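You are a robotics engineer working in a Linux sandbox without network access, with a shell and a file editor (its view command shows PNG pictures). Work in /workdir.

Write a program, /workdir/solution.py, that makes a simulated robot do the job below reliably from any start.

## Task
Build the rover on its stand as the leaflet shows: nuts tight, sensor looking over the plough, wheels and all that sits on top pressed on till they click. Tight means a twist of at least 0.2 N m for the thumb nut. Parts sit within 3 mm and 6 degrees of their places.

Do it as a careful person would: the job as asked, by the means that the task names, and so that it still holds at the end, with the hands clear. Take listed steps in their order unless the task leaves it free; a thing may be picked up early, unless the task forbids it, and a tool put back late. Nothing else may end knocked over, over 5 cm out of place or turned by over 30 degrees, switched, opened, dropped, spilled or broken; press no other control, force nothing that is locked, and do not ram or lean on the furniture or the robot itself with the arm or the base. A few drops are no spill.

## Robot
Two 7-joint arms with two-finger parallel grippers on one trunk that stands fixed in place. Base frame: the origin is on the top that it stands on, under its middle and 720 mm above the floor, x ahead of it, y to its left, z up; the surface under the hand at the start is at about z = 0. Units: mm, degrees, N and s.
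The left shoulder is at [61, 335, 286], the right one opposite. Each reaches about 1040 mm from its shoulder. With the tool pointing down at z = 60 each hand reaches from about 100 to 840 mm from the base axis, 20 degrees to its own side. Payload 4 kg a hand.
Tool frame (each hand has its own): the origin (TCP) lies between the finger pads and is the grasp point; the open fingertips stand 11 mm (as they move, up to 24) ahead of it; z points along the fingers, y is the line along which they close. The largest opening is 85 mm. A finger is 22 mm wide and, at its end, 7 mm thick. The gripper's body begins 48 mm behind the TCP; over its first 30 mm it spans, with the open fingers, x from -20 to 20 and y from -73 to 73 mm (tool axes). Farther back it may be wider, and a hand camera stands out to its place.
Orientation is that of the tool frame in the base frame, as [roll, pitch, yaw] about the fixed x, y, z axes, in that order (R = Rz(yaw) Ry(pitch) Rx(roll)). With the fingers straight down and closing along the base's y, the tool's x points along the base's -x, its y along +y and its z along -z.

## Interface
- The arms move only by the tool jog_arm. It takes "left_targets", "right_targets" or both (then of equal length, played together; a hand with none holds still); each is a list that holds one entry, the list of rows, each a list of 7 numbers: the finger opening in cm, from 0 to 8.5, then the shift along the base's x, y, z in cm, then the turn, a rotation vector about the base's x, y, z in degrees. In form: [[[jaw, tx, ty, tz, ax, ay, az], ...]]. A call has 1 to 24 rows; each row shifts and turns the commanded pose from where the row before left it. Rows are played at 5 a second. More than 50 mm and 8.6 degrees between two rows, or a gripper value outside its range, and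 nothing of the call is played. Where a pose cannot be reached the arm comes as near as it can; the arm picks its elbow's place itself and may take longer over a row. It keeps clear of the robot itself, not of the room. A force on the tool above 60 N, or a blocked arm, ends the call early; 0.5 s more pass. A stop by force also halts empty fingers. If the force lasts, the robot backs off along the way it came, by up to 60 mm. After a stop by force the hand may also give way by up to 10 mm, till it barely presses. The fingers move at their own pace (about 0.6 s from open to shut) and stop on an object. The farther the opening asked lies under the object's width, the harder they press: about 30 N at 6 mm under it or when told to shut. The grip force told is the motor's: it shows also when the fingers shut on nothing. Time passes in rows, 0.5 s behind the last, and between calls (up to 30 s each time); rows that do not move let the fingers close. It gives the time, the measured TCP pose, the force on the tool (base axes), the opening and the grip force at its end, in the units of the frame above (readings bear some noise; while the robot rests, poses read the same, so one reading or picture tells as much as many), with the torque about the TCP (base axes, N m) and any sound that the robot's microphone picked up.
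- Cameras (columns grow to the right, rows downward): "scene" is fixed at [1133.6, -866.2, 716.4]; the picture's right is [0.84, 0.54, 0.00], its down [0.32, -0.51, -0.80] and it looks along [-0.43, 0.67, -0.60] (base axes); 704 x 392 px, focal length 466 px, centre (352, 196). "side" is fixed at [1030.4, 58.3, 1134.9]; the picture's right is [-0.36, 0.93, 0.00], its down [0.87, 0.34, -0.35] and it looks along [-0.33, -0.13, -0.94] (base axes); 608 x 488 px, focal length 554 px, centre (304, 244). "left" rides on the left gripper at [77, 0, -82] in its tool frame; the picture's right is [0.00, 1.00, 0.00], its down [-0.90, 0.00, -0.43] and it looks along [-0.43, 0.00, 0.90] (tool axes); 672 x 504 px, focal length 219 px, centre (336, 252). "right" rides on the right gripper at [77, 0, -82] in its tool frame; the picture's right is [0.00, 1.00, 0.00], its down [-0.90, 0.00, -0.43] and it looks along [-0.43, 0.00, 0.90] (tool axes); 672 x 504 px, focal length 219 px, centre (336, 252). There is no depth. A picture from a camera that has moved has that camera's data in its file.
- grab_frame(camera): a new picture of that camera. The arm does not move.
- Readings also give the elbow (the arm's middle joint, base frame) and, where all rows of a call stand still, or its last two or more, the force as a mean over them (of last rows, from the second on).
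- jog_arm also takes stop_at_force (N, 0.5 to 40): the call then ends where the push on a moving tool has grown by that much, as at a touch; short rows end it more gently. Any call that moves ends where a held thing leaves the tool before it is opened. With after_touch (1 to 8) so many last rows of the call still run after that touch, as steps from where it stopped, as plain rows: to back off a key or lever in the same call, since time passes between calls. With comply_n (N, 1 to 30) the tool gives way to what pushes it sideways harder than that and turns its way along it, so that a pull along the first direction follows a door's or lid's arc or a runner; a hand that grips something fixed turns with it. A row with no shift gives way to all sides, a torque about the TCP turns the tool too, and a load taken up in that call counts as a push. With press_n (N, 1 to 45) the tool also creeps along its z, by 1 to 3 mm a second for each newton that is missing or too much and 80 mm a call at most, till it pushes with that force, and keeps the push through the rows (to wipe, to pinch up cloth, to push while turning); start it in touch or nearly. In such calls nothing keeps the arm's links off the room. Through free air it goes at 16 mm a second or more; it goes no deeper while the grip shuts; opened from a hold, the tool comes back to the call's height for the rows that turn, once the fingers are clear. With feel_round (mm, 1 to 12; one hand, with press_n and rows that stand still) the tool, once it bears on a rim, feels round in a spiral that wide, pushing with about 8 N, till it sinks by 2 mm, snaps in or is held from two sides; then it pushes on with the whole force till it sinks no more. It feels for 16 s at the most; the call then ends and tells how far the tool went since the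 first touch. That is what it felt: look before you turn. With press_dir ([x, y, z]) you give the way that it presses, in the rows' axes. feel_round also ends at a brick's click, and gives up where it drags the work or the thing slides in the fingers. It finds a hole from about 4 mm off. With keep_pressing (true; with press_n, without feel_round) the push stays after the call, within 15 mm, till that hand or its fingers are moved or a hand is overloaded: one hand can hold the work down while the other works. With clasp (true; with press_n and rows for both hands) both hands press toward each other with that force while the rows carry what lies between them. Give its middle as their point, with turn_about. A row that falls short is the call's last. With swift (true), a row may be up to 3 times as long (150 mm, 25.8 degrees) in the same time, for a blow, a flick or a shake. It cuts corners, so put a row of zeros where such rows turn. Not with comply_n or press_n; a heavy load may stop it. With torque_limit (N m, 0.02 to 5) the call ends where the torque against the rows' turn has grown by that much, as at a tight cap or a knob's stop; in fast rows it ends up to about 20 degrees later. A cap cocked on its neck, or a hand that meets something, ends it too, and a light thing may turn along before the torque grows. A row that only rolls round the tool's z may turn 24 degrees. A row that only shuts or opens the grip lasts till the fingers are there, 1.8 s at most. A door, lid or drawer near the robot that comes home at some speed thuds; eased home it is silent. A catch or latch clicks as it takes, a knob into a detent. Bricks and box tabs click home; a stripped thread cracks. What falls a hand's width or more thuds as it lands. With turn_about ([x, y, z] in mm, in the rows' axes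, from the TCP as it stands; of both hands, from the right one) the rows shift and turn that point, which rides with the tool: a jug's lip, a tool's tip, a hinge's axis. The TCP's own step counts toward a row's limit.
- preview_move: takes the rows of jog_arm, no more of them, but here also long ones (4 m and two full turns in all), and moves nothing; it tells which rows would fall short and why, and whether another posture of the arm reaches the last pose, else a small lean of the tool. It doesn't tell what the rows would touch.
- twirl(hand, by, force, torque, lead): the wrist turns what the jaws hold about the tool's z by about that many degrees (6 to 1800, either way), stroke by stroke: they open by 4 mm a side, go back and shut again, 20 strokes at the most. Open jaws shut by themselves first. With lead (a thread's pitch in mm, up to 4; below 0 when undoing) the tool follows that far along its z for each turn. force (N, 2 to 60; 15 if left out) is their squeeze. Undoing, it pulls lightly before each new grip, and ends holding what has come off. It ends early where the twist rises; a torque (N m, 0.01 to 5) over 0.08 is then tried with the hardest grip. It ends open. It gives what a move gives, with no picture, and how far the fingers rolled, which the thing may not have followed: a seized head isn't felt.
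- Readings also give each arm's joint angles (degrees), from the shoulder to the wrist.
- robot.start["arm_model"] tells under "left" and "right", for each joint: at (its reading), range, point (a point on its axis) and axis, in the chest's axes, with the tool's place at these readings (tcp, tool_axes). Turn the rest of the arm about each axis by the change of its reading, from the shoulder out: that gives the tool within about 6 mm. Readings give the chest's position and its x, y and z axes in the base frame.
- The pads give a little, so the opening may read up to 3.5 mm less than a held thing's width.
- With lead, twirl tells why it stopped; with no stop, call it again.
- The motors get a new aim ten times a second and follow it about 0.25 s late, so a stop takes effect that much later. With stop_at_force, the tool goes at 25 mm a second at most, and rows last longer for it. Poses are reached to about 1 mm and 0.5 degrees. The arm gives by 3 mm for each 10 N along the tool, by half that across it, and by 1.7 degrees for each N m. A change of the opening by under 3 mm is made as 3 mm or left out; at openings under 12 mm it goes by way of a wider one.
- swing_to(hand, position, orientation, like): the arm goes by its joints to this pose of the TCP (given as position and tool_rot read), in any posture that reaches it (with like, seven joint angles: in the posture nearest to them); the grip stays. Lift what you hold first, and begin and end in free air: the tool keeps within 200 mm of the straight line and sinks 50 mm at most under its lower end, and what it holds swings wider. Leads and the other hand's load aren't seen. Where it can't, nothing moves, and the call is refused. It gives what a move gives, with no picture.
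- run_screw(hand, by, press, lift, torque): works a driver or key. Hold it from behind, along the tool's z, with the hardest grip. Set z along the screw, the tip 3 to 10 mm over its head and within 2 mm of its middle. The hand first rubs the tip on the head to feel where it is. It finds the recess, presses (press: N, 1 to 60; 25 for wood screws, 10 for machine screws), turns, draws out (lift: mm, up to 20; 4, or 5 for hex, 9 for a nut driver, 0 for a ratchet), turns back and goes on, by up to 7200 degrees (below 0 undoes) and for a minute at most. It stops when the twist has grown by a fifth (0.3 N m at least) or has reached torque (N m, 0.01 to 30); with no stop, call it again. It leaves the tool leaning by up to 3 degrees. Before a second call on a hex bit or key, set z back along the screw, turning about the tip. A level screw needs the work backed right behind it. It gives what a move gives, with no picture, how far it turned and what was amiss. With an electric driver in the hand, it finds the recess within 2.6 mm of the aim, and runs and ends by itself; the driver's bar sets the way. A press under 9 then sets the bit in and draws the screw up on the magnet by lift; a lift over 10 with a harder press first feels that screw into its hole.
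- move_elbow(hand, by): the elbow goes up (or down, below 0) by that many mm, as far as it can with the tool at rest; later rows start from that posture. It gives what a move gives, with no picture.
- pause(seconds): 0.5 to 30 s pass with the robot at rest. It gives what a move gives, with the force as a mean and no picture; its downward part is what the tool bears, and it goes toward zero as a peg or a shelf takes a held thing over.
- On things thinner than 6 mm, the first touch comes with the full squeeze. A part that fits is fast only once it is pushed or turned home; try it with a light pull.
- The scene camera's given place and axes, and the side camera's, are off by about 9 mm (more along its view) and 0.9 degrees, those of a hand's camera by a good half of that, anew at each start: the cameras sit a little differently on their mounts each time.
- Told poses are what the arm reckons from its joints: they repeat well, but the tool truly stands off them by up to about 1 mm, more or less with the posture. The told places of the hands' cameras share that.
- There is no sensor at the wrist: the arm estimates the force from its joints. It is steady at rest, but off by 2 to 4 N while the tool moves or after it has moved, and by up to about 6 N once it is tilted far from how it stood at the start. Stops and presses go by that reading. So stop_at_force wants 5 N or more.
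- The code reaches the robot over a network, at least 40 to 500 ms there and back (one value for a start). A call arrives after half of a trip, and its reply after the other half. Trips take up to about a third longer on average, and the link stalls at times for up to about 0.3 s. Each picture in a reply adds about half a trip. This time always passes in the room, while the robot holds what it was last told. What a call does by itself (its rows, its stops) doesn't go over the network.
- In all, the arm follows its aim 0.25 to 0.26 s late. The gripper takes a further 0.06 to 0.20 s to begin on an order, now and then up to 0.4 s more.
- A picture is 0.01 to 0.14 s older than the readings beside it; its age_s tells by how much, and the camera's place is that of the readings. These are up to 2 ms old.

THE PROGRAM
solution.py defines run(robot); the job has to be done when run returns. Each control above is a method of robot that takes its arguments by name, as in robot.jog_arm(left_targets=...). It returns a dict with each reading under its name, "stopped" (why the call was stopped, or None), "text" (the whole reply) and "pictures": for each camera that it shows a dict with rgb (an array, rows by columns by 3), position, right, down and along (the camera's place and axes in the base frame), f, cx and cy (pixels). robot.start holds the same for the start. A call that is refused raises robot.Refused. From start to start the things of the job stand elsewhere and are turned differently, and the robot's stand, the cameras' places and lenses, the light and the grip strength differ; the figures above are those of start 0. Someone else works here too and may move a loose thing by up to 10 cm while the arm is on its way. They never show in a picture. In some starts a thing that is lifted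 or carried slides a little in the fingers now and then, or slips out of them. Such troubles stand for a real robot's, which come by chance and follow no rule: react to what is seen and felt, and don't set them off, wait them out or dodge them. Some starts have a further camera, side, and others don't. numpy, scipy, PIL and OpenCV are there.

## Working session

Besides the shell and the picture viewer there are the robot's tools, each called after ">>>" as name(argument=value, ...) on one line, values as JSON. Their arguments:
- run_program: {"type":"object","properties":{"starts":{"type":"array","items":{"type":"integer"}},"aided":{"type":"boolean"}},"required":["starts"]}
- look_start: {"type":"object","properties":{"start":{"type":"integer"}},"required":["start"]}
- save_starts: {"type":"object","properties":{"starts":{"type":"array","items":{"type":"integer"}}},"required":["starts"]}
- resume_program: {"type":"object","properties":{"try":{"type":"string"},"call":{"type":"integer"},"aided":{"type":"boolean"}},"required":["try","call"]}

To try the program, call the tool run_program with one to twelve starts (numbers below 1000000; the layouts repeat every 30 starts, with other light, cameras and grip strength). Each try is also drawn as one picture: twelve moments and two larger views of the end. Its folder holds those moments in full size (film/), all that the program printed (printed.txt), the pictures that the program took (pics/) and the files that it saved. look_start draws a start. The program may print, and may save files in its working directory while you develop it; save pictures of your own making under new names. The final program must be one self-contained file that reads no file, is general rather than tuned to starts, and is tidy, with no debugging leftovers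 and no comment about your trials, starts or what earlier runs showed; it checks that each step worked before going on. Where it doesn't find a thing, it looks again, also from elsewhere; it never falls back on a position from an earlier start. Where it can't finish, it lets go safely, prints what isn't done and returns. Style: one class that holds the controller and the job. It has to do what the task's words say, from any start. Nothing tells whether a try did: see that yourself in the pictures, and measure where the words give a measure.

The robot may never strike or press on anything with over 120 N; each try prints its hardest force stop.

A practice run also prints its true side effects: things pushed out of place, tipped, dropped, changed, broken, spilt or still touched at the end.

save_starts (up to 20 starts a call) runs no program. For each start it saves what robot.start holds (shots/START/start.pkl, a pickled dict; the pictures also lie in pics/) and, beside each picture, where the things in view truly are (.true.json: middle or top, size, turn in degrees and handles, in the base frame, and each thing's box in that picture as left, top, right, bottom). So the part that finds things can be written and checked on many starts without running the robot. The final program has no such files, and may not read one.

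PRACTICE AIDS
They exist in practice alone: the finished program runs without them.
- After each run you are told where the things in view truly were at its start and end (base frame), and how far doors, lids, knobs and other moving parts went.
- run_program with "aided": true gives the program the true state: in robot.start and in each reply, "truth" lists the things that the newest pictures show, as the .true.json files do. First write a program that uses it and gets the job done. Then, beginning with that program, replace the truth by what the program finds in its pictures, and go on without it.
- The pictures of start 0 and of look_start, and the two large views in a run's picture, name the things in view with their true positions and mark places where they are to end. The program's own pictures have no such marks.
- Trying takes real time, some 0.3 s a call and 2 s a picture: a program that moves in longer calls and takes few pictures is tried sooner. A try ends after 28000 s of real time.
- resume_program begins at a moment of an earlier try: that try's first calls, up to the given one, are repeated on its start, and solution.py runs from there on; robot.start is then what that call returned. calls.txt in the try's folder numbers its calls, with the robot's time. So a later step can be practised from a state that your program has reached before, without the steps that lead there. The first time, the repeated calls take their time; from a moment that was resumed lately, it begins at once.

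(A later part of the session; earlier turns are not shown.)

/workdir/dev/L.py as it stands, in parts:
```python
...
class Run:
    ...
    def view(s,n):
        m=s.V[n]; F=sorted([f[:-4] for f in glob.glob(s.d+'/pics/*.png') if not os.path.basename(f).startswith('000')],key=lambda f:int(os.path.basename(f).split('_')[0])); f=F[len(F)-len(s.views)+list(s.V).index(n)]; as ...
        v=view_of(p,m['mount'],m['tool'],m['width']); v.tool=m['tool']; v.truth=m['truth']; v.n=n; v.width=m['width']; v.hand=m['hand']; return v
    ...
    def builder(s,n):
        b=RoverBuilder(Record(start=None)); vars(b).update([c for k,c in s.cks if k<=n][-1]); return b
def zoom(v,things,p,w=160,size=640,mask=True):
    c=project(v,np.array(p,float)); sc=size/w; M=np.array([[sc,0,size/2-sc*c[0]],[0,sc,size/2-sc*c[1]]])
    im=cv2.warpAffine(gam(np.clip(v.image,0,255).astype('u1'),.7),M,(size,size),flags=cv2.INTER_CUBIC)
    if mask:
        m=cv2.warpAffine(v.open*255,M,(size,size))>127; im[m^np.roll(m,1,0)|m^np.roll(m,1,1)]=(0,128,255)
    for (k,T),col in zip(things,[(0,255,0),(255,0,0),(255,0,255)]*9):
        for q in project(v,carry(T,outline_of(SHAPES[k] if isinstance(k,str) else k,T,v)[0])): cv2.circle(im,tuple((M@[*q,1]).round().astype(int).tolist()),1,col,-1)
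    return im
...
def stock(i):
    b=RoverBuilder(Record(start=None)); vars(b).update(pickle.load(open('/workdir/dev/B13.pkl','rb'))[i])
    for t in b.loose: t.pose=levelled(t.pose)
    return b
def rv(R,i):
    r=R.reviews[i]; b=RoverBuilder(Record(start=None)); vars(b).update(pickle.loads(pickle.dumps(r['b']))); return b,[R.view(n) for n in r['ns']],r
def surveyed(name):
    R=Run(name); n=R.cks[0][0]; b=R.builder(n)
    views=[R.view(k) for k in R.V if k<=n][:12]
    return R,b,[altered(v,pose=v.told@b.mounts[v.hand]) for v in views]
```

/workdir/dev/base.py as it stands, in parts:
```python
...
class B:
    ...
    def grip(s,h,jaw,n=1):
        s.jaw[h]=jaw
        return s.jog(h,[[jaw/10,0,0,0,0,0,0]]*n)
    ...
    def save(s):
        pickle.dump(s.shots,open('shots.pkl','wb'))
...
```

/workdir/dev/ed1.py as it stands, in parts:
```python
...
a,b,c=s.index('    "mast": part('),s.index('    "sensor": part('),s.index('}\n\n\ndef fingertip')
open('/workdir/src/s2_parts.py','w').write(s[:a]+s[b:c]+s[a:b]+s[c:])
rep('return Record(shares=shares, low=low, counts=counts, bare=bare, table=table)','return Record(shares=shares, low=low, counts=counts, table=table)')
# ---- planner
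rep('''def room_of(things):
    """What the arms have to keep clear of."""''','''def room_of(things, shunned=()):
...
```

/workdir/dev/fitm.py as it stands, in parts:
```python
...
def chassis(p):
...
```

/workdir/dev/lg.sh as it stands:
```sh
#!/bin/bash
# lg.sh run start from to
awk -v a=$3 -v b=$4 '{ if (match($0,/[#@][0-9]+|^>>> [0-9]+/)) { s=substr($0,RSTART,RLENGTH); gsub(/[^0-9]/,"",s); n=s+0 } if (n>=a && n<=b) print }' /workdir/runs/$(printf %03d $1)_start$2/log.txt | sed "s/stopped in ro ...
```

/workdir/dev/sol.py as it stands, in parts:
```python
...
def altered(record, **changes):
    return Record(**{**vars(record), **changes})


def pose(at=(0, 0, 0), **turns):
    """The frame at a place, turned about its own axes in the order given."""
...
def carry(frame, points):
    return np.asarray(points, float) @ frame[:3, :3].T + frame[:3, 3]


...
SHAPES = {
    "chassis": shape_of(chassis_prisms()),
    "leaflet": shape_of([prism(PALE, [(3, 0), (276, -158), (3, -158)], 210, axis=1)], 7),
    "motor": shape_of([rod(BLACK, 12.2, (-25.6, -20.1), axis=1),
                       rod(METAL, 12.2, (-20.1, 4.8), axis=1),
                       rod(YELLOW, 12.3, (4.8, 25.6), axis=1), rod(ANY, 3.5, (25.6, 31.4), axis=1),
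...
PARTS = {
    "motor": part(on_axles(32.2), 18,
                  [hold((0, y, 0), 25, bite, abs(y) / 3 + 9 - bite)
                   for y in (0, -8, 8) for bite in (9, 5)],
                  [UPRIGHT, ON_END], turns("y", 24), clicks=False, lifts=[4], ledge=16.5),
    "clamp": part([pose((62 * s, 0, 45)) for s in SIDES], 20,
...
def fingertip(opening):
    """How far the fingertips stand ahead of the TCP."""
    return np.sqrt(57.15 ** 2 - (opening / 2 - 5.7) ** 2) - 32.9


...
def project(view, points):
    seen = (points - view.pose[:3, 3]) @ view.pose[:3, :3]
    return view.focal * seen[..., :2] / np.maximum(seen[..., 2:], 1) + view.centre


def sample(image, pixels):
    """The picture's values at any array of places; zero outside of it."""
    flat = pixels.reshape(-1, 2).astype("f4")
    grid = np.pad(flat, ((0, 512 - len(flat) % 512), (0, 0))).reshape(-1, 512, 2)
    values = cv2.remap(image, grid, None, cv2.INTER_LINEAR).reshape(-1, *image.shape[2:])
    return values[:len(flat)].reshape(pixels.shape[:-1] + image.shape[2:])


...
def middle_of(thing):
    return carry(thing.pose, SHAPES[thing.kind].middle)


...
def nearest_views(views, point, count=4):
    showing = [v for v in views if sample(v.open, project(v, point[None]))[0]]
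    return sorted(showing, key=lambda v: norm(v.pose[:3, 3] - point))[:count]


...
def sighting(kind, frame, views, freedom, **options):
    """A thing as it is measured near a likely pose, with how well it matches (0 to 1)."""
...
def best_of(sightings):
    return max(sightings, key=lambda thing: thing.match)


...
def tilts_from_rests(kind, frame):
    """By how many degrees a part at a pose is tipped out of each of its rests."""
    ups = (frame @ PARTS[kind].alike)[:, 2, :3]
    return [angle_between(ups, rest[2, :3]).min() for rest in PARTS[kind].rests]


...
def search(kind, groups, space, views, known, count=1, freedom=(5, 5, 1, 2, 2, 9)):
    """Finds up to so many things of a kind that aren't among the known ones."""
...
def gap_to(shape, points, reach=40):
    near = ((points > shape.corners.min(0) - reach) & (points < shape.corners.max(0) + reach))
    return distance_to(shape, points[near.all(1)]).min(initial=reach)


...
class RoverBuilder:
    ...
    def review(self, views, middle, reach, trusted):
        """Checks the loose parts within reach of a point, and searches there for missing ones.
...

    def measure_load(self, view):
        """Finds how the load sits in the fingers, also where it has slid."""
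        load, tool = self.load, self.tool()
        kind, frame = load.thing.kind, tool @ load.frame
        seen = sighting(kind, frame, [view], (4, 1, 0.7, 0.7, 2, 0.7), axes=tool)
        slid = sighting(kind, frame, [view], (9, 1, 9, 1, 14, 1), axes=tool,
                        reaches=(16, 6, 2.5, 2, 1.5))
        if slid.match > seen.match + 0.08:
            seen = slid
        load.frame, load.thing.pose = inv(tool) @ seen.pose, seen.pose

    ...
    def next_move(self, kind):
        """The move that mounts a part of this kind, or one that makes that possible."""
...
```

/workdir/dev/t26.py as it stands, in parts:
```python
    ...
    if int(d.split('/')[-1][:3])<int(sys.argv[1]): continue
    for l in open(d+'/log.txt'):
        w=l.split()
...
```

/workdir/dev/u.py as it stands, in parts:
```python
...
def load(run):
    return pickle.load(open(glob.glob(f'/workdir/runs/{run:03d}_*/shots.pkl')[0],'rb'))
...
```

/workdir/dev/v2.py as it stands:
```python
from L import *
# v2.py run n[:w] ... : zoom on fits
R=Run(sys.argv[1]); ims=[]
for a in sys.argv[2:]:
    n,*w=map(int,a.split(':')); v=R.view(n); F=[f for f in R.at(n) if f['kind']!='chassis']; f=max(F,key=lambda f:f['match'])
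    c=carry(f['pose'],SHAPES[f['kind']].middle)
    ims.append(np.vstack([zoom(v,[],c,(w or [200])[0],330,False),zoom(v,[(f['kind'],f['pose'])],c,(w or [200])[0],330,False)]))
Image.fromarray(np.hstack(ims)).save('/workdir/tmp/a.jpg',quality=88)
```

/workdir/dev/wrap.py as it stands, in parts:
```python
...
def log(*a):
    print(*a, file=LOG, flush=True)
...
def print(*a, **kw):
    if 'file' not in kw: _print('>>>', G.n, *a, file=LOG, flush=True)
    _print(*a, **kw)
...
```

```bash
cd /workdir/dev; cat > t32.py <<'E'
from L import *
R=Run(sys.argv[1]); kind=sys.argv[2]
_s=sol.sighting; rec=[]
def sg(k,f,v,fr,**kw):
    r=_s(k,f,v,fr,**kw)
    if k==kind: rec.append((sys._getframe(1).f_code.co_name,f,r))
    return r
sol.sighting=sg
def d(T): tl=tilts_from_rests(kind,T); return f"{carry(T,SHAPES[kind].middle).round()} r{np.argmin(tl)}+{min(tl):.0f} h{np.degrees(np.arctan2(T[1,1],T[0,1])):.0f}"
ims=[]
for i in map(int,sys.argv[3:]):
    b,V,r=rv(R,i); rec.clear(); b.review(V,r['middle'],r['reach'],r['trusted']); print('R',i,r['middle'])
    for by,f,s in [x for x in rec if x[0]=='search'][:12]+sorted([x for x in rec if x[0]!='search'],key=lambda x:-x[2].match)[:3]: print('  ',by,d(f),'->',d(s.pose),f'{s.match:.2f}')
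    s=best_of([x[2] for x in rec]) if rec else None
    ims.append(np.hstack([zoom(v,[(kind,s.pose)] if s else [],middle_of(s) if s else r['middle'],200,330,False) for v in V[:4]]))
Image.fromarray(np.vstack(ims)).save('/workdir/tmp/a.jpg',quality=88)
E
python t32.py 020_start35 plough 0 2
```

```text
R 0 [520.09  92.16   0.  ]
   search [521.  90.  14.] r3+0 h-142 -> [520.  92.  16.] r3+6 h-139 0.60
   search [527.  96.  14.] r0+0 h37 -> [520.  94.  13.] r0+4 h41 0.42
   search [521. 156.  14.] r3+0 h90 -> [515. 158.  14.] r3+1 h88 0.09
   search [533. 165.  14.] r3+0 h-90 -> [537. 172.  14.] r3+1 h-89 0.16
   search [521. 129.  14.] r3+0 h90 -> [519. 129.  15.] r3+2 h92 0.12
   search [524. 153.  14.] r0+0 h-98 -> [525. 158.  14.] r0+3 h-102 0.12
   search [518. 156.  14.] r0+0 h-90 -> [518. 159.  15.] r0+3 h-91 0.11
   search [521. 135.  17.] r0+34 h-90 -> [518. 140.  17.] r0+34 h-89 0.11
   search [536. 147.  14.] r0+0 h90 -> [537. 145.  12.] r0+2 h91 0.15
   search [521. 135.  21.] r0+34 h-90 -> [523. 141.  21.] r0+32 h-89 0.11
   search [518.  90.  21.] r0+34 h37 -> [510.  95.  21.] r0+34 h40 0.17
   search [494.  66.  14.] r3+0 h-135 -> [498.  73.  15.] r3+5 h-138 0.31
   sightings [532.  87.  27.] r1+10 h-139 -> [533.  87.  25.] r1+5 h-139 0.23
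   sightings [533.  87.  25.] r1+5 h41 -> [533.  86.  24.] r1+2 h41 0.22
   sightings [533.  87.  28.] r2+50 h-139 -> [534.  88.  24.] r2+56 h-140 0.22
R 2 [519.56  92.07   0.  ]
   search [521.  90.  14.] r3+0 h-142 -> [520.  92.  16.] r3+6 h-139 0.62
   search [527.  96.  14.] r0+0 h37 -> [520.  92.  16.] r0+3 h41 0.68
   search [521. 156.  14.] r3+0 h90 -> [518. 154.  16.] r3+1 h91 0.15
   search [533. 165.  14.] r3+0 h-90 -> [537. 172.  15.] r3+1 h-89 0.18
   search [521. 129.  14.] r3+0 h90 -> [519. 125.  15.] r3+1 h92 0.11
   search [524. 153.  14.] r0+0 h-98 -> [525. 157.  14.] r0+3 h-101 0.12
   search [521. 162.  14.] r0+0 h-90 -> [519. 168.  14.] r0+2 h-88 0.12
   search [521. 135.  17.] r0+34 h-90 -> [523. 141.  17.] r0+38 h-89 0.11
   search [521. 147.  14.] r0+0 h-83 -> [525. 151.  13.] r0+2 h-79 0.09
   search [518.  90.  21.] r0+34 h37 -> [511.  95.  21.] r0+34 h40 0.17
   search [518.  90.  17.] r0+34 h37 -> [524.  85.  18.] r0+33 h37 0.13
   search [494.  66.  14.] r3+0 h-135 -> [498.  73.  14.] r3+5 h-138 0.32
   sightings [546.  98.  27.] r2+56 h-140 -> [545.  98.  24.] r2+59 h-139 0.28
   sightings [547.  97.  27.] r2+48 h41 -> [546.  98.  26.] r2+56 h40 0.23
   sightings [632. 142.  93.] r0+82 h-61 -> [630. 142.  92.] r0+82 h-57 0.23
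```

View /workdir/tmp/a.jpg

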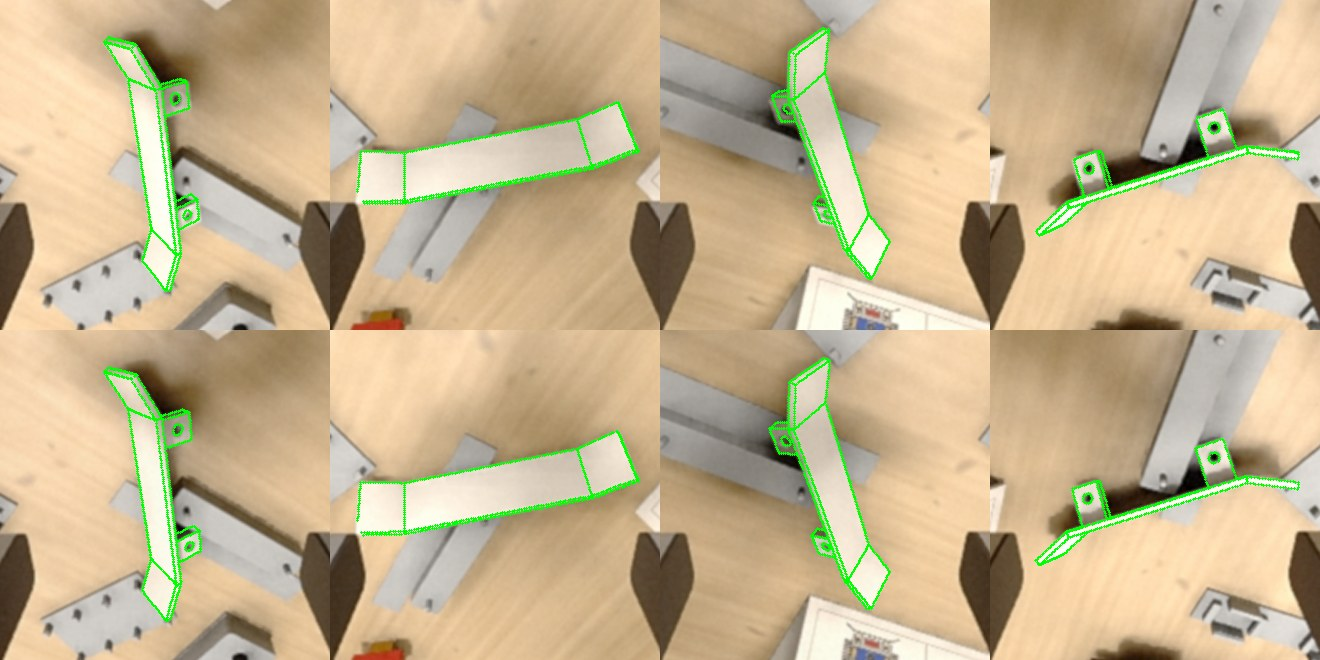

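```bash
cd /workdir; grep -n -A9 '"plough":' src/s2_parts.py | head -32; cd dev; cat > t33.py <<'E'
from L import *
FL=pose((0,0,34.4),x=180); out={'stock':[],'approach':[],'is_seated':[],'review':[],'load':[]}
def cmp(T,V,fr=(4,4,1,1,1,5)):
    a=sighting('plough',T,V,fr); a=sighting('plough',a.pose,V,fr); b=sighting('plough',a.pose@FL,V,fr); return f"{a.match*100:.0f}{(b.match-a.match)*100:+.0f}"
for d in sorted(glob.glob('/workdir/runs/01[89]*')+glob.glob('/workdir/runs/020*')):
    nm=d.split('/')[-1]
    try: R,b,V=surveyed(nm)
    except Exception as e: continue
    tag=nm.split('start')[1]
    for t in b.loose:
        if t.kind=='plough': out['stock'].append(f"{tag}r{np.argmin(tilts_from_rests('plough',t.pose))}:"+cmp(t.pose,nearest_views(V,middle_of(t))))
    for f in R.fits:
        if f['kind']=='plough' and f['by'] in out: out[f['by']].append(f"{tag}r{np.argmin(tilts_from_rests('plough',f['pose']))}:"+cmp(f['pose'],[altered(R.view(f['n']),screens=f['screens'])]))
    for i,r in enumerate(R.reviews):
        for t in r.get('after',[]):
            if t.kind=='plough': b,V,_=rv(R,i); out['review'].append(f"{tag}r{np.argmin(tilts_from_rests('plough',t.pose))}:"+cmp(t.pose,nearest_views(V,middle_of(t))))
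for k,v in out.items(): print(k,' '.join(v))
E
time python t33.py
```

```text
72:    "plough": shape_of(plough_prisms()),
73-    "mast": shape_of([rod(BLACK, 6.8, (23.3, 49.5)), rod(PALE, 2.1, (49.5, 124)),
74-                      rod(ANY, 2.8, (8, 23.3), edged=False),
75-                      prism(RED, [(2, 92), (2, 121.6), (44, 107.5)], 0.6, axis=0)], 1.5),
76-    "sensor": shape_of([box(RED, 6.7, 21.6, (15.7, 38)), box(ANY, 2.1, 10, (1, 15.7))]
77-                       + [rod(METAL, 7.7, (6.7, 14.3), (s * 11.8, 26.4), axis=0) for s in SIDES],
78-                       2),
79-    "motor rack": shape_of([box(PALE, 30, 27, (0, 4))]
80-                           + [box(PALE, (s * 13, s * 16), (t * 18, t * 24), (4, 14))
81-                              for s, t in product(SIDES, SIDES)]),
--
161:    "plough": part([pose((116.9, 0, 19.7))], 12,
162-                   [hold((0, 0, 27), 4, 8), hold((0, 0, 31), 4, 3.4, 1),
163-                    hold((0, 0, 17.2), 34.4, 6, 10, y=90)]
164-                   + [hold((0, 27 * s, 29), 4, 5, 6) for s in SIDES]
165-                   + [hold((-16, 44 * s, 19), 18, 7, 10, z=90) for s in SIDES],
166-                   [pose(y=angle) for angle in (-34, -90, 90, -154)], lifts=[0, 3.5],
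167-                   tipping={0: [UPRIGHT, pose(y=-65)], 2: [pose(y=145)]}),
168-    "sensor": part([pose((98.1, 0, 35.2))], 16,
169-                   [hold((0, 0, 27), 44, 7, z=90), hold((3.6, 0, 29), 20.6, 6, 3)],
170-                   [pose(y=57), pose(y=-90), ON_SIDE, ON_END, pose(x=-90), pose(y=153), OVER],
stock 16r0:62-4 17r0:65-6 18r0:76-7 19r0:67-3 20r3:48+0 21r0:72-7 22r0:69-5 23r0:70-7 24r0:85-8 25r0:74-4 28r0:71-5 29r0:70-7 30r0:75-5 31r0:69-6 32r0:61-4 33r0:72-5 34r0:60-3 35r3:60+6 36r0:77-5 37r0:55-7 38r0:68-6
approach 16r0:83-9 17r0:77-4 17r2:59-14 17r2:73-8 17r0:55-7 18r0:86-5 19r0:80-2 19r0:74+1 19r0:42-1 19r0:51+3 19r0:69-4 19r0:77-9 19r0:39-2 19r0:50+3 20r3:16-1 20r0:77-7 21r0:76-9 21r0:81-4 22r0:69-11 23r0:81-6 23r0:43-0 24r0:82-4 25r0:76-11 28r0:81-8 28r0:71-12 29r0:78-8 29r0:46-4 30r0:82-6 30r0:49-4 31r0:64-7 32r0:67-10 33r0:68-7 34r0:67-5 35r0:74-3 36r0:55-3 37r0:74-5 37r0:59-4 37r0:78-4 37r3:51+10 37r0:76-6 38r0:74-8
is_seated 16r0:74-6 16r0:49-2 17r0:75-14 17r0:47-6 20r0:78-5 20r0:47-5 21r0:79-3 21r0:55-7 22r0:74-13 22r0:49-4 23r0:75-10 23r0:48-2 24r0:81-5 25r0:73-8 25r0:57-5 28r0:83-13 28r0:57-3 29r0:64-13 29r0:58-4 30r0:65-9 30r0:46-3 31r0:84-8 31r0:61-4 32r0:84-17 32r0:58-3 33r0:73-4 33r0:51-1 34r0:71-5 34r0:52-1 35r0:73-3 35r0:48-3 36r0:78-9 36r0:48-3 37r0:73-3 37r0:50-3 38r0:71-7 38r0:49-4
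review 17r2:61-10 17r0:77-8 18r3:63-7 18r3:72-9 19r0:68-5 20r0:72-9 21r0:77-5 35r3:60+7 35r3:62+8 35r0:70-8 37r0:76-8 37r3:64+7 37r0:72-8
load 
real	0m19.874s
user	0m19.209s
sys	0m0.468s
```

```bash
cd /workdir; dev/lg.sh 20 37 532 563 170 | grep -v rover; dev/lg.sh 20 37 695 770 170; dev/lg.sh 20 36 283 296 170;  dev/lg.sh 20 36 331 430 170 | grep -v 'push\|rover\|^ld'; cd dev; python v2.py 020_start37 535:260 557:400 698:260 725:260 767:260 2>&1 | tail -1
```

```text
is_seated #532 wheel 0.62 [0.2 1.3 -0.5|-1.1 0.1 0.4] 
@532 t1319.2 wheel: plough from [520.4 -51.5  -0.3] to [420.  286.5   3.5] right cost 32 lean 0/34 w4 open 20/20 r0+0 TABLE
approach #535 plough 0.73 [-0.7 -2.1 0.1|0.1 -0.1 0.2] 
REFUSED swing_to {hand: right, position: [447.00000110126797, 259.5541243366757, 180.0], orientation: [-145.99999999999994, 2.7344661627259133e-06, 1.844420707553786e-06]
ld #557 plough 0.59 [1.0 -0.1 -0.1|-0.1 2.2 0] 
@563 t1393.4 wheel: wheel from [657.6  17.   32.7] to [529.6 -75.5  42.3] left cost 1 lean 0/0 w57.6 open 74/74 r0+0 SEAT
is_seated #695 controller 0.74 [0.1 0.2 -0.3|0.8 0.4 -0.3] 
@695 t1609.6 plough: plough from [420.  286.5   3.5] to [ 708.5 -149.4   19.7] right cost 20 lean 36/12 w4 open 20/20 r0+34 SEAT
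approach #699 plough 0.56 [0.2 2.6 0.1|0.1 0.1 -0.2] 
#710 t1646.3 swing_to {} off [-288.6 438.0 159.2|27.0 -26.7 86.6] F [-0.3, 1.9, -2.3] w 0 stopped (right hand): the held thing left the to HEARD thud 
>>> 710 Trying again: the plough slipped out of the fingers.
review #722 R2 v4 14s: plough 0.76 [409 223  13] r0+4
@722 t1678.4 plough: plough from [405.2 237.6   1.8] to [ 708.5 -149.4   19.7] right cost 19 lean 30/0 w4 open 20/12 r0+34 SEAT
approach #726 plough 0.76 [0.1 -2.1 0|-0.3 -0.1 -0.1] 
>>> 734 Trying again: the plough slipped out of the fingers.
#735 t1724.8 {} off [411.6, 211.6, 75.2] F [-0.7, 2.8, -0.1] w 0  the held thing le  
review #747 R3 v4 19s: plough 0.63 [413 215  14] r3+2
@747 t1754.8 plough: plough from [412.9 215.1  33. ] to [388.2 239.9  33. ] left cost 0 lean 0/0 DRAG
approach #750 plough 0.50 [-0.5 0.1 0.1|0.1 0.1 0] 
#754 t1808.6 {press_n: 7} off [457.0, 274.2, 37.5] F [-1.6, -0.5, -0.3] w 0 None  
review #764 R4 v4 14s: plough 0.71 [414 202  13] r0+4
@764 t1829.9 plough: plough from [404.1 213.7   1.6] to [ 708.5 -149.4   19.7] right cost 23 lean 30/0 w4 open 20/20 r0+34 SEAT
approach #768 plough 0.81 [-0.1 -1.5 0.1|-0.2 -0.1 0.1] 
is_seated #283 nut 0.57 [-0.3 0.2 -0.4|0.1 0.1 0] 
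@283 t844.9 wheel: wheel from [ 653.1 -351.4   31.9] to [ 653.2 -323.9   42.3] right cost 1 lean 0/0 w57.6 open 74/74 r0+0 SEAT
approach #286 wheel 0.41 [-0.7 -1.4 0|0 0 0.1] 
>>> 286 Trying again: the wheel isnt where it was.
review #296 R0 v4 8s: wheel 0.50 [ 653 -351   33] r0+0
@296 t877.7 wheel: wheel from [ 652.7 -350.6   32.9] to [ 653.2 -323.9   42.3] right cost 1 lean 0/0 w57.6 open 74/74 r0+0 SEAT
is_seated #331 wheel 0.58 [-0.1 0.6 -0.7|-0.7 0.2 0.2] 
@331 t927.2 wheel: wheel from [ 598.  -108.1   32.8] to [ 652.9 -176.1   42.3] right cost 1 lean 0/0 w57.6 open 74/74 r0+0 SEAT
approach #334 wheel 0.53 [-0.3 0.7 0|-0.1 0 0.7] 
is_seated #365 wheel 0.50 [-0.4 1.1 -0.6|-1.1 -0.1 0.1] 
@365 t969.0 wheel: wheel from [ 690.5 -124.    32.7] to [ 529.2 -324.1   42.3] right cost 5 lean 15/0 w57.6 open 74/74 r0+0 SEAT
approach #368 wheel 0.40 [-1.2 -1.8 0|0 0 -0.7] 
>>> 368 Trying again: the wheel isnt where it was.
review #378 R1 v4 10s: wheel 0.58 [ 744 -311   14] r1+6
@378 t1001.8 wheel: wheel from [ 745.9 -350.2   31.8] to [ 529.2 -324.1   42.3] right cost 10 lean 0/0 w57.6 open 74/74 r0+0 SEAT
approach #381 wheel 07 [-0.5 1.6 0|0 0 2.0] 
>>> 381 Trying again: the wheel isnt where it was.
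review #391 R2 v4 7s:
review #416 R3 v12 12s: wheel? 0.52 [ 691 -124   32] r0+0
review #426 R4 v4 9s: wheel 0.47 [ 690 -124   32] r0+0
@426 t1144.4 wheel: wheel from [ 690.1 -124.5   32.2] to [ 529.2 -324.1   42.3] right cost 10 lean 12/12 w57.6 open 74/74 r0+0 SEAT
approach #429 wheel 0.47 [0.5 0.6 0|-0.1 0 0.6] 
KeyError: 698
```

```bash
cd /workdir/dev; cat > t34.py <<'E'
from L import *
R=Run('020_start36'); ns=[n for n in R.V if 283<=n<=382]; print(ns)
p=np.array([746,-340,25.]); ims=[]
for n in ns:
    v=R.view(n)
    if sample(v.open*0+1,project(v,p[None]))[0]:
        im=zoom(v,[],p,220,260,False); cv2.putText(im,str(n),(5,20),0,.7,(255,0,0),2); ims.append(im)
ims=ims[2:14]; ims+= [ims[0]*0]*(-len(ims)%6)
Image.fromarray(np.vstack([np.hstack(ims[i:i+6]) for i in range(0,len(ims),6)])).save('/workdir/tmp/a.jpg',quality=88)
for i in (1,2): r=R.reviews[i]; print(r['middle'],[(t.kind,middle_of(t).round(),t.lost) for t in r['b']['loose'] if t.kind=='wheel'])
E
python t34.py
```

```text
[283, 286, 290, 292, 294, 296, 299, 311, 314, 331, 334, 346, 349, 365, 368, 372, 374, 376, 378, 381]
[ 690.58 -123.54    0.  ] [('wheel', array([ 746., -351.,   32.]), np.False_), ('wheel', array([ 691., -124.,   33.]), True)]
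[ 745.91 -350.7     0.  ] [('wheel', array([ 746., -351.,   32.]), True), ('wheel', array([ 744., -311.,   14.]), np.False_)]
```

View /workdir/tmp/a.jpg

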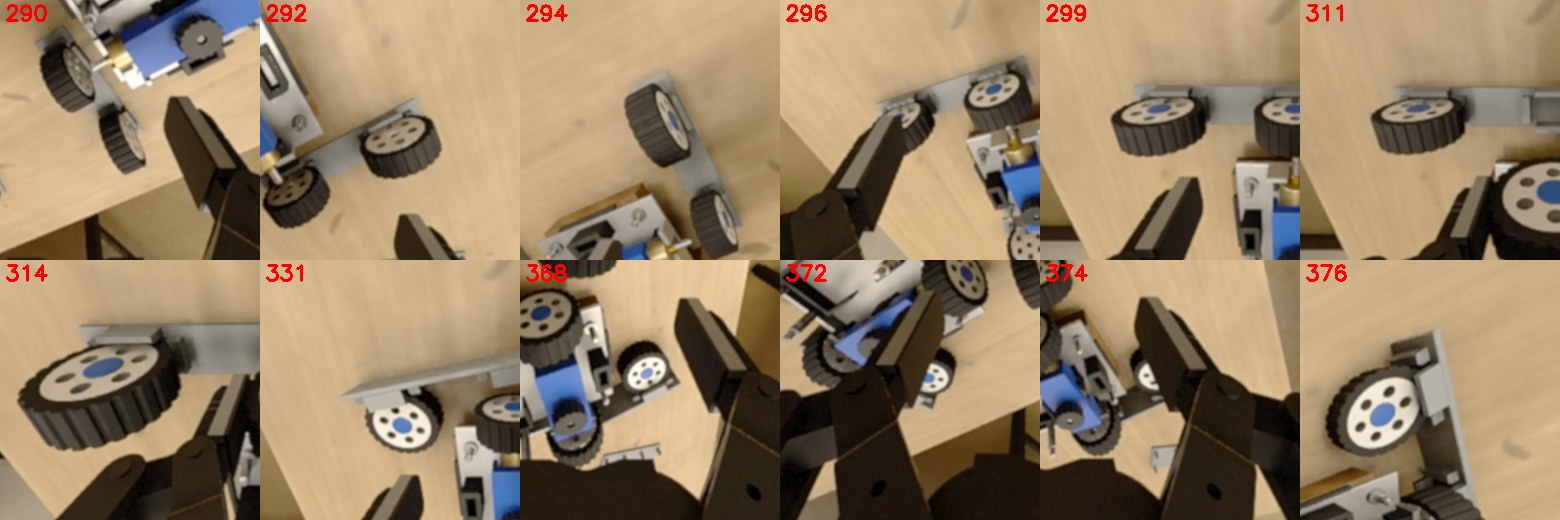

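```bash
cd /workdir; dev/lg.sh 20 36 297 331 170; sed -n 1,94p src/s2_parts.py | sed -n 40,94p; ls runs/020_start36/film; cd dev; cat > t35.py <<'E'
from L import *
R=Run('020_start36'); b=R.builder(296); T=[(t.kind,t.pose) for t in b.fixtures if t.kind=='wheel rack' and t.pose[1,3]<-300]
ns=[314,331,376,list(R.V)[-1]]
ims=[zoom(R.view(n),T if n==314 else [],(690,-345,15),w,420,False) for n,w in zip(ns,(330,300,300,200))]
Image.fromarray(np.hstack(ims)).save('/workdir/tmp/a.jpg',quality=88)
E
python t35.py
```

```text
approach #299 wheel 0.59 [0.2 0.3 0|-0.1 0 0.6] 
ld #311 wheel 0.50 [-1.2 -1.0 0.5|0 0.4 0] 
rover #311 0.40 [-0.4 0.5 -0.5|-0.2 0.1 -0.7]
ld #314 wheel 0.55 [-0.1 -0.1 -0.1|0 0 0] 
rover #314 0.45 [-0.5 1.2 -0.7|0 0.2 -0.8]
#318 t912.2 {stop: 6} off [-0.1 -11.3 0.5|-0.4 0 -1.0] F [3.3, 2.7, 4.6] w 57.6  force
#319 t915.5 {press_n: 12, feel_round: 3} off [0.8 1.4 -1.0|-1.5 -0.1 -0.8] F [1.9, -1.4, -1.8] w 57.6  it sank and bears  
push #320 [2.2 1.2 -0.3|-1.7 -0.2 0.1] [0.8, -4.5, 1.7]  
push #321 [2.2 1.3 -0.4|-1.7 -0.2 0.1] [-0.9, -7.0, 3.8]  
push #322 [2.2 1.5 -0.5|-1.3 -0.1 0.1] [-3.6, -9.3, 7.1]  
push #323 [2.0 1.5 -0.7|-1.6 -0.2 -0.2] [-1.8, -12.2, 7.2]  
push #324 [2.1 1.6 -0.7|-1.8 -0.6 0] [-2.1, -13.2, 8.2]  
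push #325 [2.2 1.8 -0.7|-1.9 0 0.1] [-3.0, -17.2, 9.9]  
push #326 [1.9 2.8 -0.5|-1.8 -0.3 0.3] [-1.4, -19.6, 10.1]  snap
push #327 [1.9 2.8 -0.5|-1.8 -0.3 0.6] [2.1, -1.8, 0]  
is_seated #331 wheel 0.58 [-0.1 0.6 -0.7|-0.7 0.2 0.2] 
@331 t927.2 wheel: wheel from [ 598.  -108.1   32.8] to [ 652.9 -176.1   42.3] right cost 1 lean 0/0 w57.6 open 74/74 r0+0 SEAT
                   box(BLACK, 27.6, (s * 36.6, s * 40.8), (6.2, 14.2))]
        prisms += [hole(4, level, (s * 16, t * 53.4), facing)
                   for t in SIDES for level, facing in ((6.2, 1), (0, -1))]
    return prisms


def plough_prisms():
    prisms = [box(PALE, 1.9, 58.6, (0, 34.4))]
    for s in SIDES:
        wing = [(-1.9, s * 58.6), (1.9, s * 58.2), (13.3, s * 83.2), (9.9, s * 84.8)]
        prisms += [prism(PALE, wing, (0, 34.4)),
                   box(PALE, (-28.3, -1.5), (s * 34.9, s * 52.9), (14.9, 22.4)),
                   hole(3.4, 22.4, (-18.8, s * 44)), hole(3.4, 14.9, (-18.8, s * 44), -1)]
    return prisms


SHAPES = {
    "chassis": shape_of(chassis_prisms()),
    "leaflet": shape_of([prism(PALE, [(3, 0), (276, -158), (3, -158)], 210, axis=1)], 7),
    "motor": shape_of([rod(BLACK, 12.2, (-25.6, -20.1), axis=1),
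                       rod(METAL, 12.2, (-20.1, 4.8), axis=1),
                       rod(YELLOW, 12.3, (4.8, 25.6), axis=1), rod(ANY, 3.5, (25.6, 31.4), axis=1),
                       rod(METAL, 2, (31.4, 46), axis=1)], 2),
    "clamp": shape_of(clamp_prisms()),
    "nut": shape_of([rod(BLACK, 13.5, (4.9, 14.8)), rod(METAL, 7, (0, 4.9)),
                     hole(3.4, 14.8), hole(3.4, 0, facing=-1)], 1.5),
    "wheel": shape_of([rod(BLACK, 28.8, 10.3, axis=1), rod(PALE, 22.3, 11, axis=1),
                       rod(BLUE, 7.6, (11, 12), axis=1), hole(3.4, -11, facing=-1, axis=1)]),
    "battery": shape_of([box(YELLOW, 21.7, 43.6, (0.5, 25.4)), box(PALE, 16, 35.4, (25.4, 26.3))]),
    "deck": shape_of(deck_prisms()),
    "controller": shape_of([box(GREEN, 22.8, 35.7, (0, 24.3)),
                            box(ANY, (-4.6, 17), (-4.8, 30.4), (24.3, 24.6))]),
    "plough": shape_of(plough_prisms()),
    "mast": shape_of([rod(BLACK, 6.8, (23.3, 49.5)), rod(PALE, 2.1, (49.5, 124)),
                      rod(ANY, 2.8, (8, 23.3), edged=False),
                      prism(RED, [(2, 92), (2, 121.6), (44, 107.5)], 0.6, axis=0)], 1.5),
    "sensor": shape_of([box(RED, 6.7, 21.6, (15.7, 38)), box(ANY, 2.1, 10, (1, 15.7))]
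                       + [rod(METAL, 7.7, (6.7, 14.3), (s * 11.8, 26.4), axis=0) for s in SIDES],
                       2),
    "motor rack": shape_of([box(PALE, 30, 27, (0, 4))]
                           + [box(PALE, (s * 13, s * 16), (t * 18, t * 24), (4, 14))
                              for s, t in product(SIDES, SIDES)]),
    "wheel rack": shape_of([box(PALE, 40, 18, (0, 4)), box(PALE, 24, 12, (4, 10)),
                            box(PALE, 16, 16, (4, 16))]),
    "mast rack": shape_of([box(PALE, (-19, 63), 26, (0, 22.4))]),
    "plough rack": shape_of([box(PALE, (-8, 14), 85, (0, 3.5)), box(PALE, (-30, -8), 54, (0, 18))]
                            + [rod(ANY, 3, (18, 26), (-18.8, s * 44), edged=False) for s in SIDES]),
}
UPRIGHT, OVER, ON_SIDE, ON_END = pose(), pose(y=180), pose(y=90), pose(x=90)
ASKEW = (0, -15, 15, -30, 30, -42, 42)


def turns(axis, count):
    return [pose(**{axis: 360 * k / count}) for k in range(count)]

00_0s.png
01_57s.png
02_109s.png
03_156s.png
04_232s.png
05_325s.png
06_444s.png
07_768s.png
08_1079s.png
09_1447s.png
10_1603s.png
11_1789s.png
```

View /workdir/tmp/a.jpg

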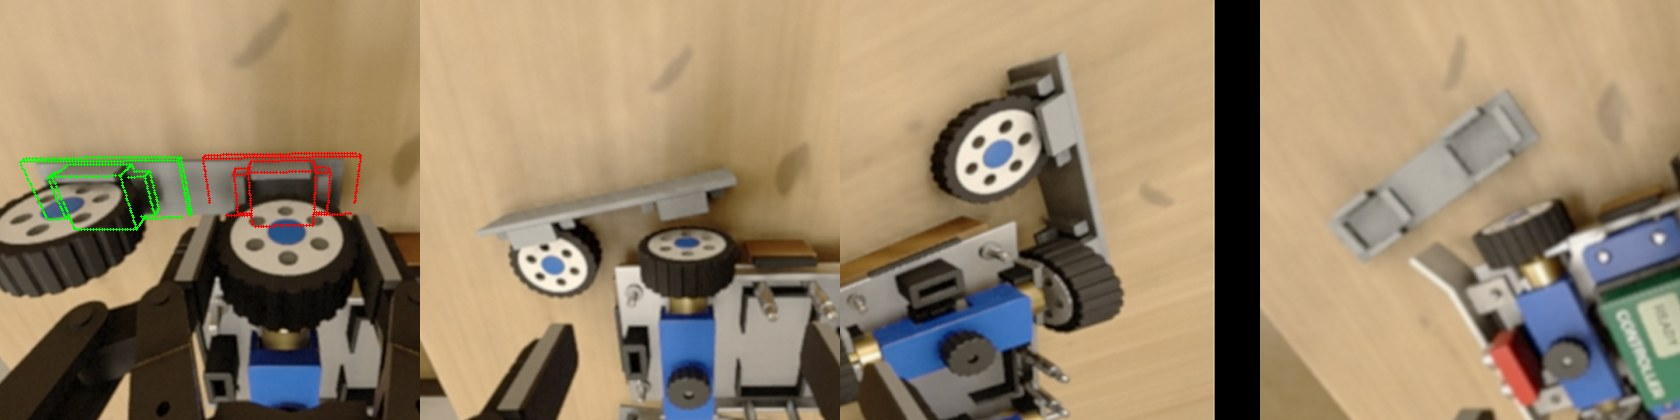

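```bash
cd /workdir/dev; cat > t36.py <<'E'
from L import *
B=pickle.load(open('B13.pkl','rb')); print(sorted(B))
L={i:stock(i) for i in B}
for d in sorted(glob.glob('/workdir/runs/01[4-9]*')+glob.glob('/workdir/runs/02*')):
    try: R=Run(d.split('/')[-1]); L[int(d.split('start')[1])%30]=R.builder(R.cks[0][0])
    except Exception as e: pass
print(len(L))
for i,b in sorted(L.items()):
    o=''
    for k in ('wheel','plough'):
        tr=PARTS[k]
        for s in tr.seats:
            g=b.chassis.pose@s
            for t in b.fixtures:
                if 'rack' not in t.kind: continue
                c=carry(t.pose,SHAPES[t.kind].cloud)
                gp=[gap_to(SHAPES[k],carry(inv(g@pose(-tr.way*back)),c),9) for back in (0,10,15,tr.entry+5)]
                if min(gp)<4: o+=f" {k}{s[:2,3]} {t.kind} at {(inv(b.chassis.pose)@t.pose)[:2,3].round()} gaps {np.round(gp,1)};"
    if o: print(i,o)
R=Run('020_start36'); b=R.builder(296); T=[t.pose for t in b.fixtures if t.kind=='wheel rack' and t.pose[1,3]>-300]
ims=[]
for n in R.V:
    v=R.view(n) if 430<n<760 else None
    for t in T if v else ():
        p=t[:3,3]; d=v.pose[:3,3]-p
        if norm(d)<200 and d[2]/norm(d)<.8 and sample(v.open,project(v,p[None]))[0]: ims.append((norm(d),zoom(v,[('wheel rack',t)],p,170,400,False)))
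ims=[i for _,i in sorted(ims,key=lambda a:a[0])[:4]]
Image.fromarray(np.hstack(ims)).save('/workdir/tmp/a.jpg',quality=88)
E
python t36.py
```

```text
[0, 1, 2, 3, 4, 5, 6, 7, 8, 9, 10, 11]
30
6  wheel[ 62.  -73.9] wheel rack at [  62. -101.] gaps [ 1.2 -2.3 -2.3 -2.3];
7  wheel[-62.  -73.9] wheel rack at [ -30. -124.] gaps [9.  9.  8.4 3.8]; wheel[ 62.  -73.9] wheel rack at [  65. -123.] gaps [9.  9.  6.9 2.6];
10  wheel[-62.  -73.9] wheel rack at [ -76. -110.] gaps [ 8.   0.8 -1.6 -2.3];
19  wheel[-62.   73.9] wheel rack at [-29. 102.] gaps [4.  3.  3.  2.4]; wheel[62.  73.9] wheel rack at [ 63. 117.] gaps [ 9.   4.5 -0.2 -1.9];
20  wheel[62.  73.9] wheel rack at [ 84. 106.] gaps [ 4.9 -1.8 -1.8 -1.8];
22  wheel[ 62.  -73.9] wheel rack at [  54. -123.] gaps [9.  9.  6.9 2.6];
25  wheel[-62.  -73.9] wheel rack at [ -40. -116.] gaps [ 9.   5.7  1.5 -2.1]; wheel[ 62.  -73.9] wheel rack at [  53. -107.] gaps [ 5.  -2.2 -2.3 -2.3];
29  plough[116.9   0. ] wheel rack at [108. -99.] gaps [3.7 9.  9.  9. ];
```

View /workdir/tmp/a.jpg

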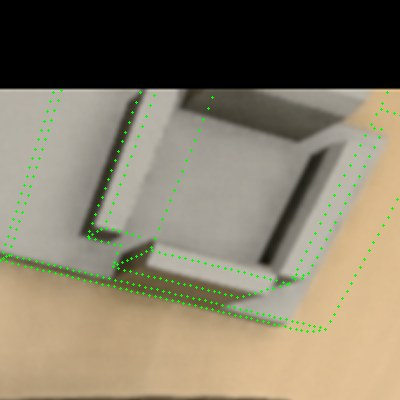

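```bash
cd /workdir/dev; cat > t37.py <<'E'
from L import *
import re
for d in sorted(glob.glob('/workdir/runs/01[6-9]*')+glob.glob('/workdir/runs/02*')):
    nm=d.split('/')[-1]
    try: R=Run(nm)
    except: continue
    L=open(d+'/log.txt').read().split('\n@'); o=''
    for blk in L[1:]:
        if ' plough: plough' not in blk.split('\n')[0] or 'DRAG' in blk.split('\n')[0]: continue
        n=int(blk.split()[0]); F=[f for f in R.fits if f['n']>n and f['by']=='measure_load'][:1]
        got=F and F[0]['kind']=='plough' and f"#{F[0]['n']} " in blk
        b=R.builder(n); th=[t for t in b.loose if t.kind=='plough' and not t.lost][0]; tl=tilts_from_rests('plough',th.pose)
        if got: G=inv(F[0]['prior'])@R.V[F[0]['n']]['tool']
        elif 'slipped' in blk:
            try: G=b.next_move('plough').grip.frame
            except Exception as e: continue
        else: continue
        tip=carry(G,(0,0,fingertip(4)))
        o+=f" | {n} r{np.argmin(tl)}+{min(tl):.0f} tip{tip.round()} {re.search(r'lean (\S+)',blk)[1]} {'SLIP' if 'slipped' in blk else ''}{' INJ' if 'DROP' in blk.upper().replace('DROPPED','') else ''}"
    print(nm[1:3],nm[9:],o)
E
python t37.py
```

```text
17 13  | 593 r0+34 tip[ 0. 33. 28.] 24/24 SLIP INJ
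18 16  | 795 r0+34 tip[-0. 30. 26.] 12/12 
18 17  | 979 r0+34 tip[-0. -0. 19.] 0/34 SLIP INJ | 1006 r2+0 tip[ -9. -44.  19.] 0/0  | 1023 r2+0 tip[-16. -44.  11.] 40/50  | 1054 r0+5 tip[-0. 33. 28.] 37/24 
18 18  | 636 r0+34 tip[-0. 33. 28.] 24/24 SLIP INJ
18 19  | 534 r0+6 tip[ 0. -3. 21.] 28/34 SLIP INJ | 559 r0+5 tip[ 0. -6. 23.] 37/41  | 582 r0+0 tip[-0. 30. 26.] 36/12  | 611 r0+0 tip[ 0. -0. 28.] 34/0  | 673 r0+0 tip[ -0. -30.  26.] 36/12  | 734 r0+0 tip[ 0. 27. 24.] 34/0  | 797 r0+0 tip[-0.  0. 28.] 34/0  | 873 r0+0 tip[-0.  0. 19.] 34/34 
18 20  | 700 r0+34 tip[ 0. 30. 26.] 12/12 
18 21  | 709 r0+34 tip[-0. 30. 26.] 12/12 SLIP INJ | 735 r0+5 tip[-0.  0. 28.] 29/0 
18 22  | 589 r0+34 tip[ 0. 33. 28.] 24/24 
19 23  | 573 r0+34 tip[-0. -0. 19.] 0/34  | 594 r0+0 tip[ 0. 33. 28.] 41/24 
19 24  | 529 r0+34 tip[ 0. 30. 26.] 12/12 
19 25  | 698 r0+34 tip[-0. 30. 26.] 12/12 
19 28  | 1133 r0+34 tip[ 0.  0. 19.] 0/34  | 1154 r0+0 tip[-0. 33. 28.] 41/24 
19 29  | 543 r0+34 tip[-0.  0. 19.] 0/34  | 563 r0+0 tip[ 0. 33. 28.] 41/24 
19 30  | 538 r0+4 tip[-0. -0. 19.] 30/34  | 559 r0+0 tip[-0. 33. 28.] 41/24 
19 31  | 505 r0+34 tip[ 0. 30. 26.] 12/12 
20 32  | 563 r0+34 tip[ 0. 33. 28.] 24/24 
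20 33  | 537 r0+34 tip[-0. 30. 26.] 12/12 
20 34  | 661 r0+34 tip[-0.  0. 28.] 0/0 
20 35  | 570 r0+3 tip[-0. 33. 28.] 39/22 
20 36  | 662 r0+34 tip[ 0. 30. 26.] 12/12 
20 37  | 695 r0+0 tip[ 0. 30. 26.] 36/12 SLIP | 722 r0+4 tip[ 0.  0. 28.] 30/0 SLIP | 764 r0+4 tip[ 0. 27. 24.] 30/0 
20 38  | 561 r0+40 tip[ 0. 30. 26.] 14/12 
```

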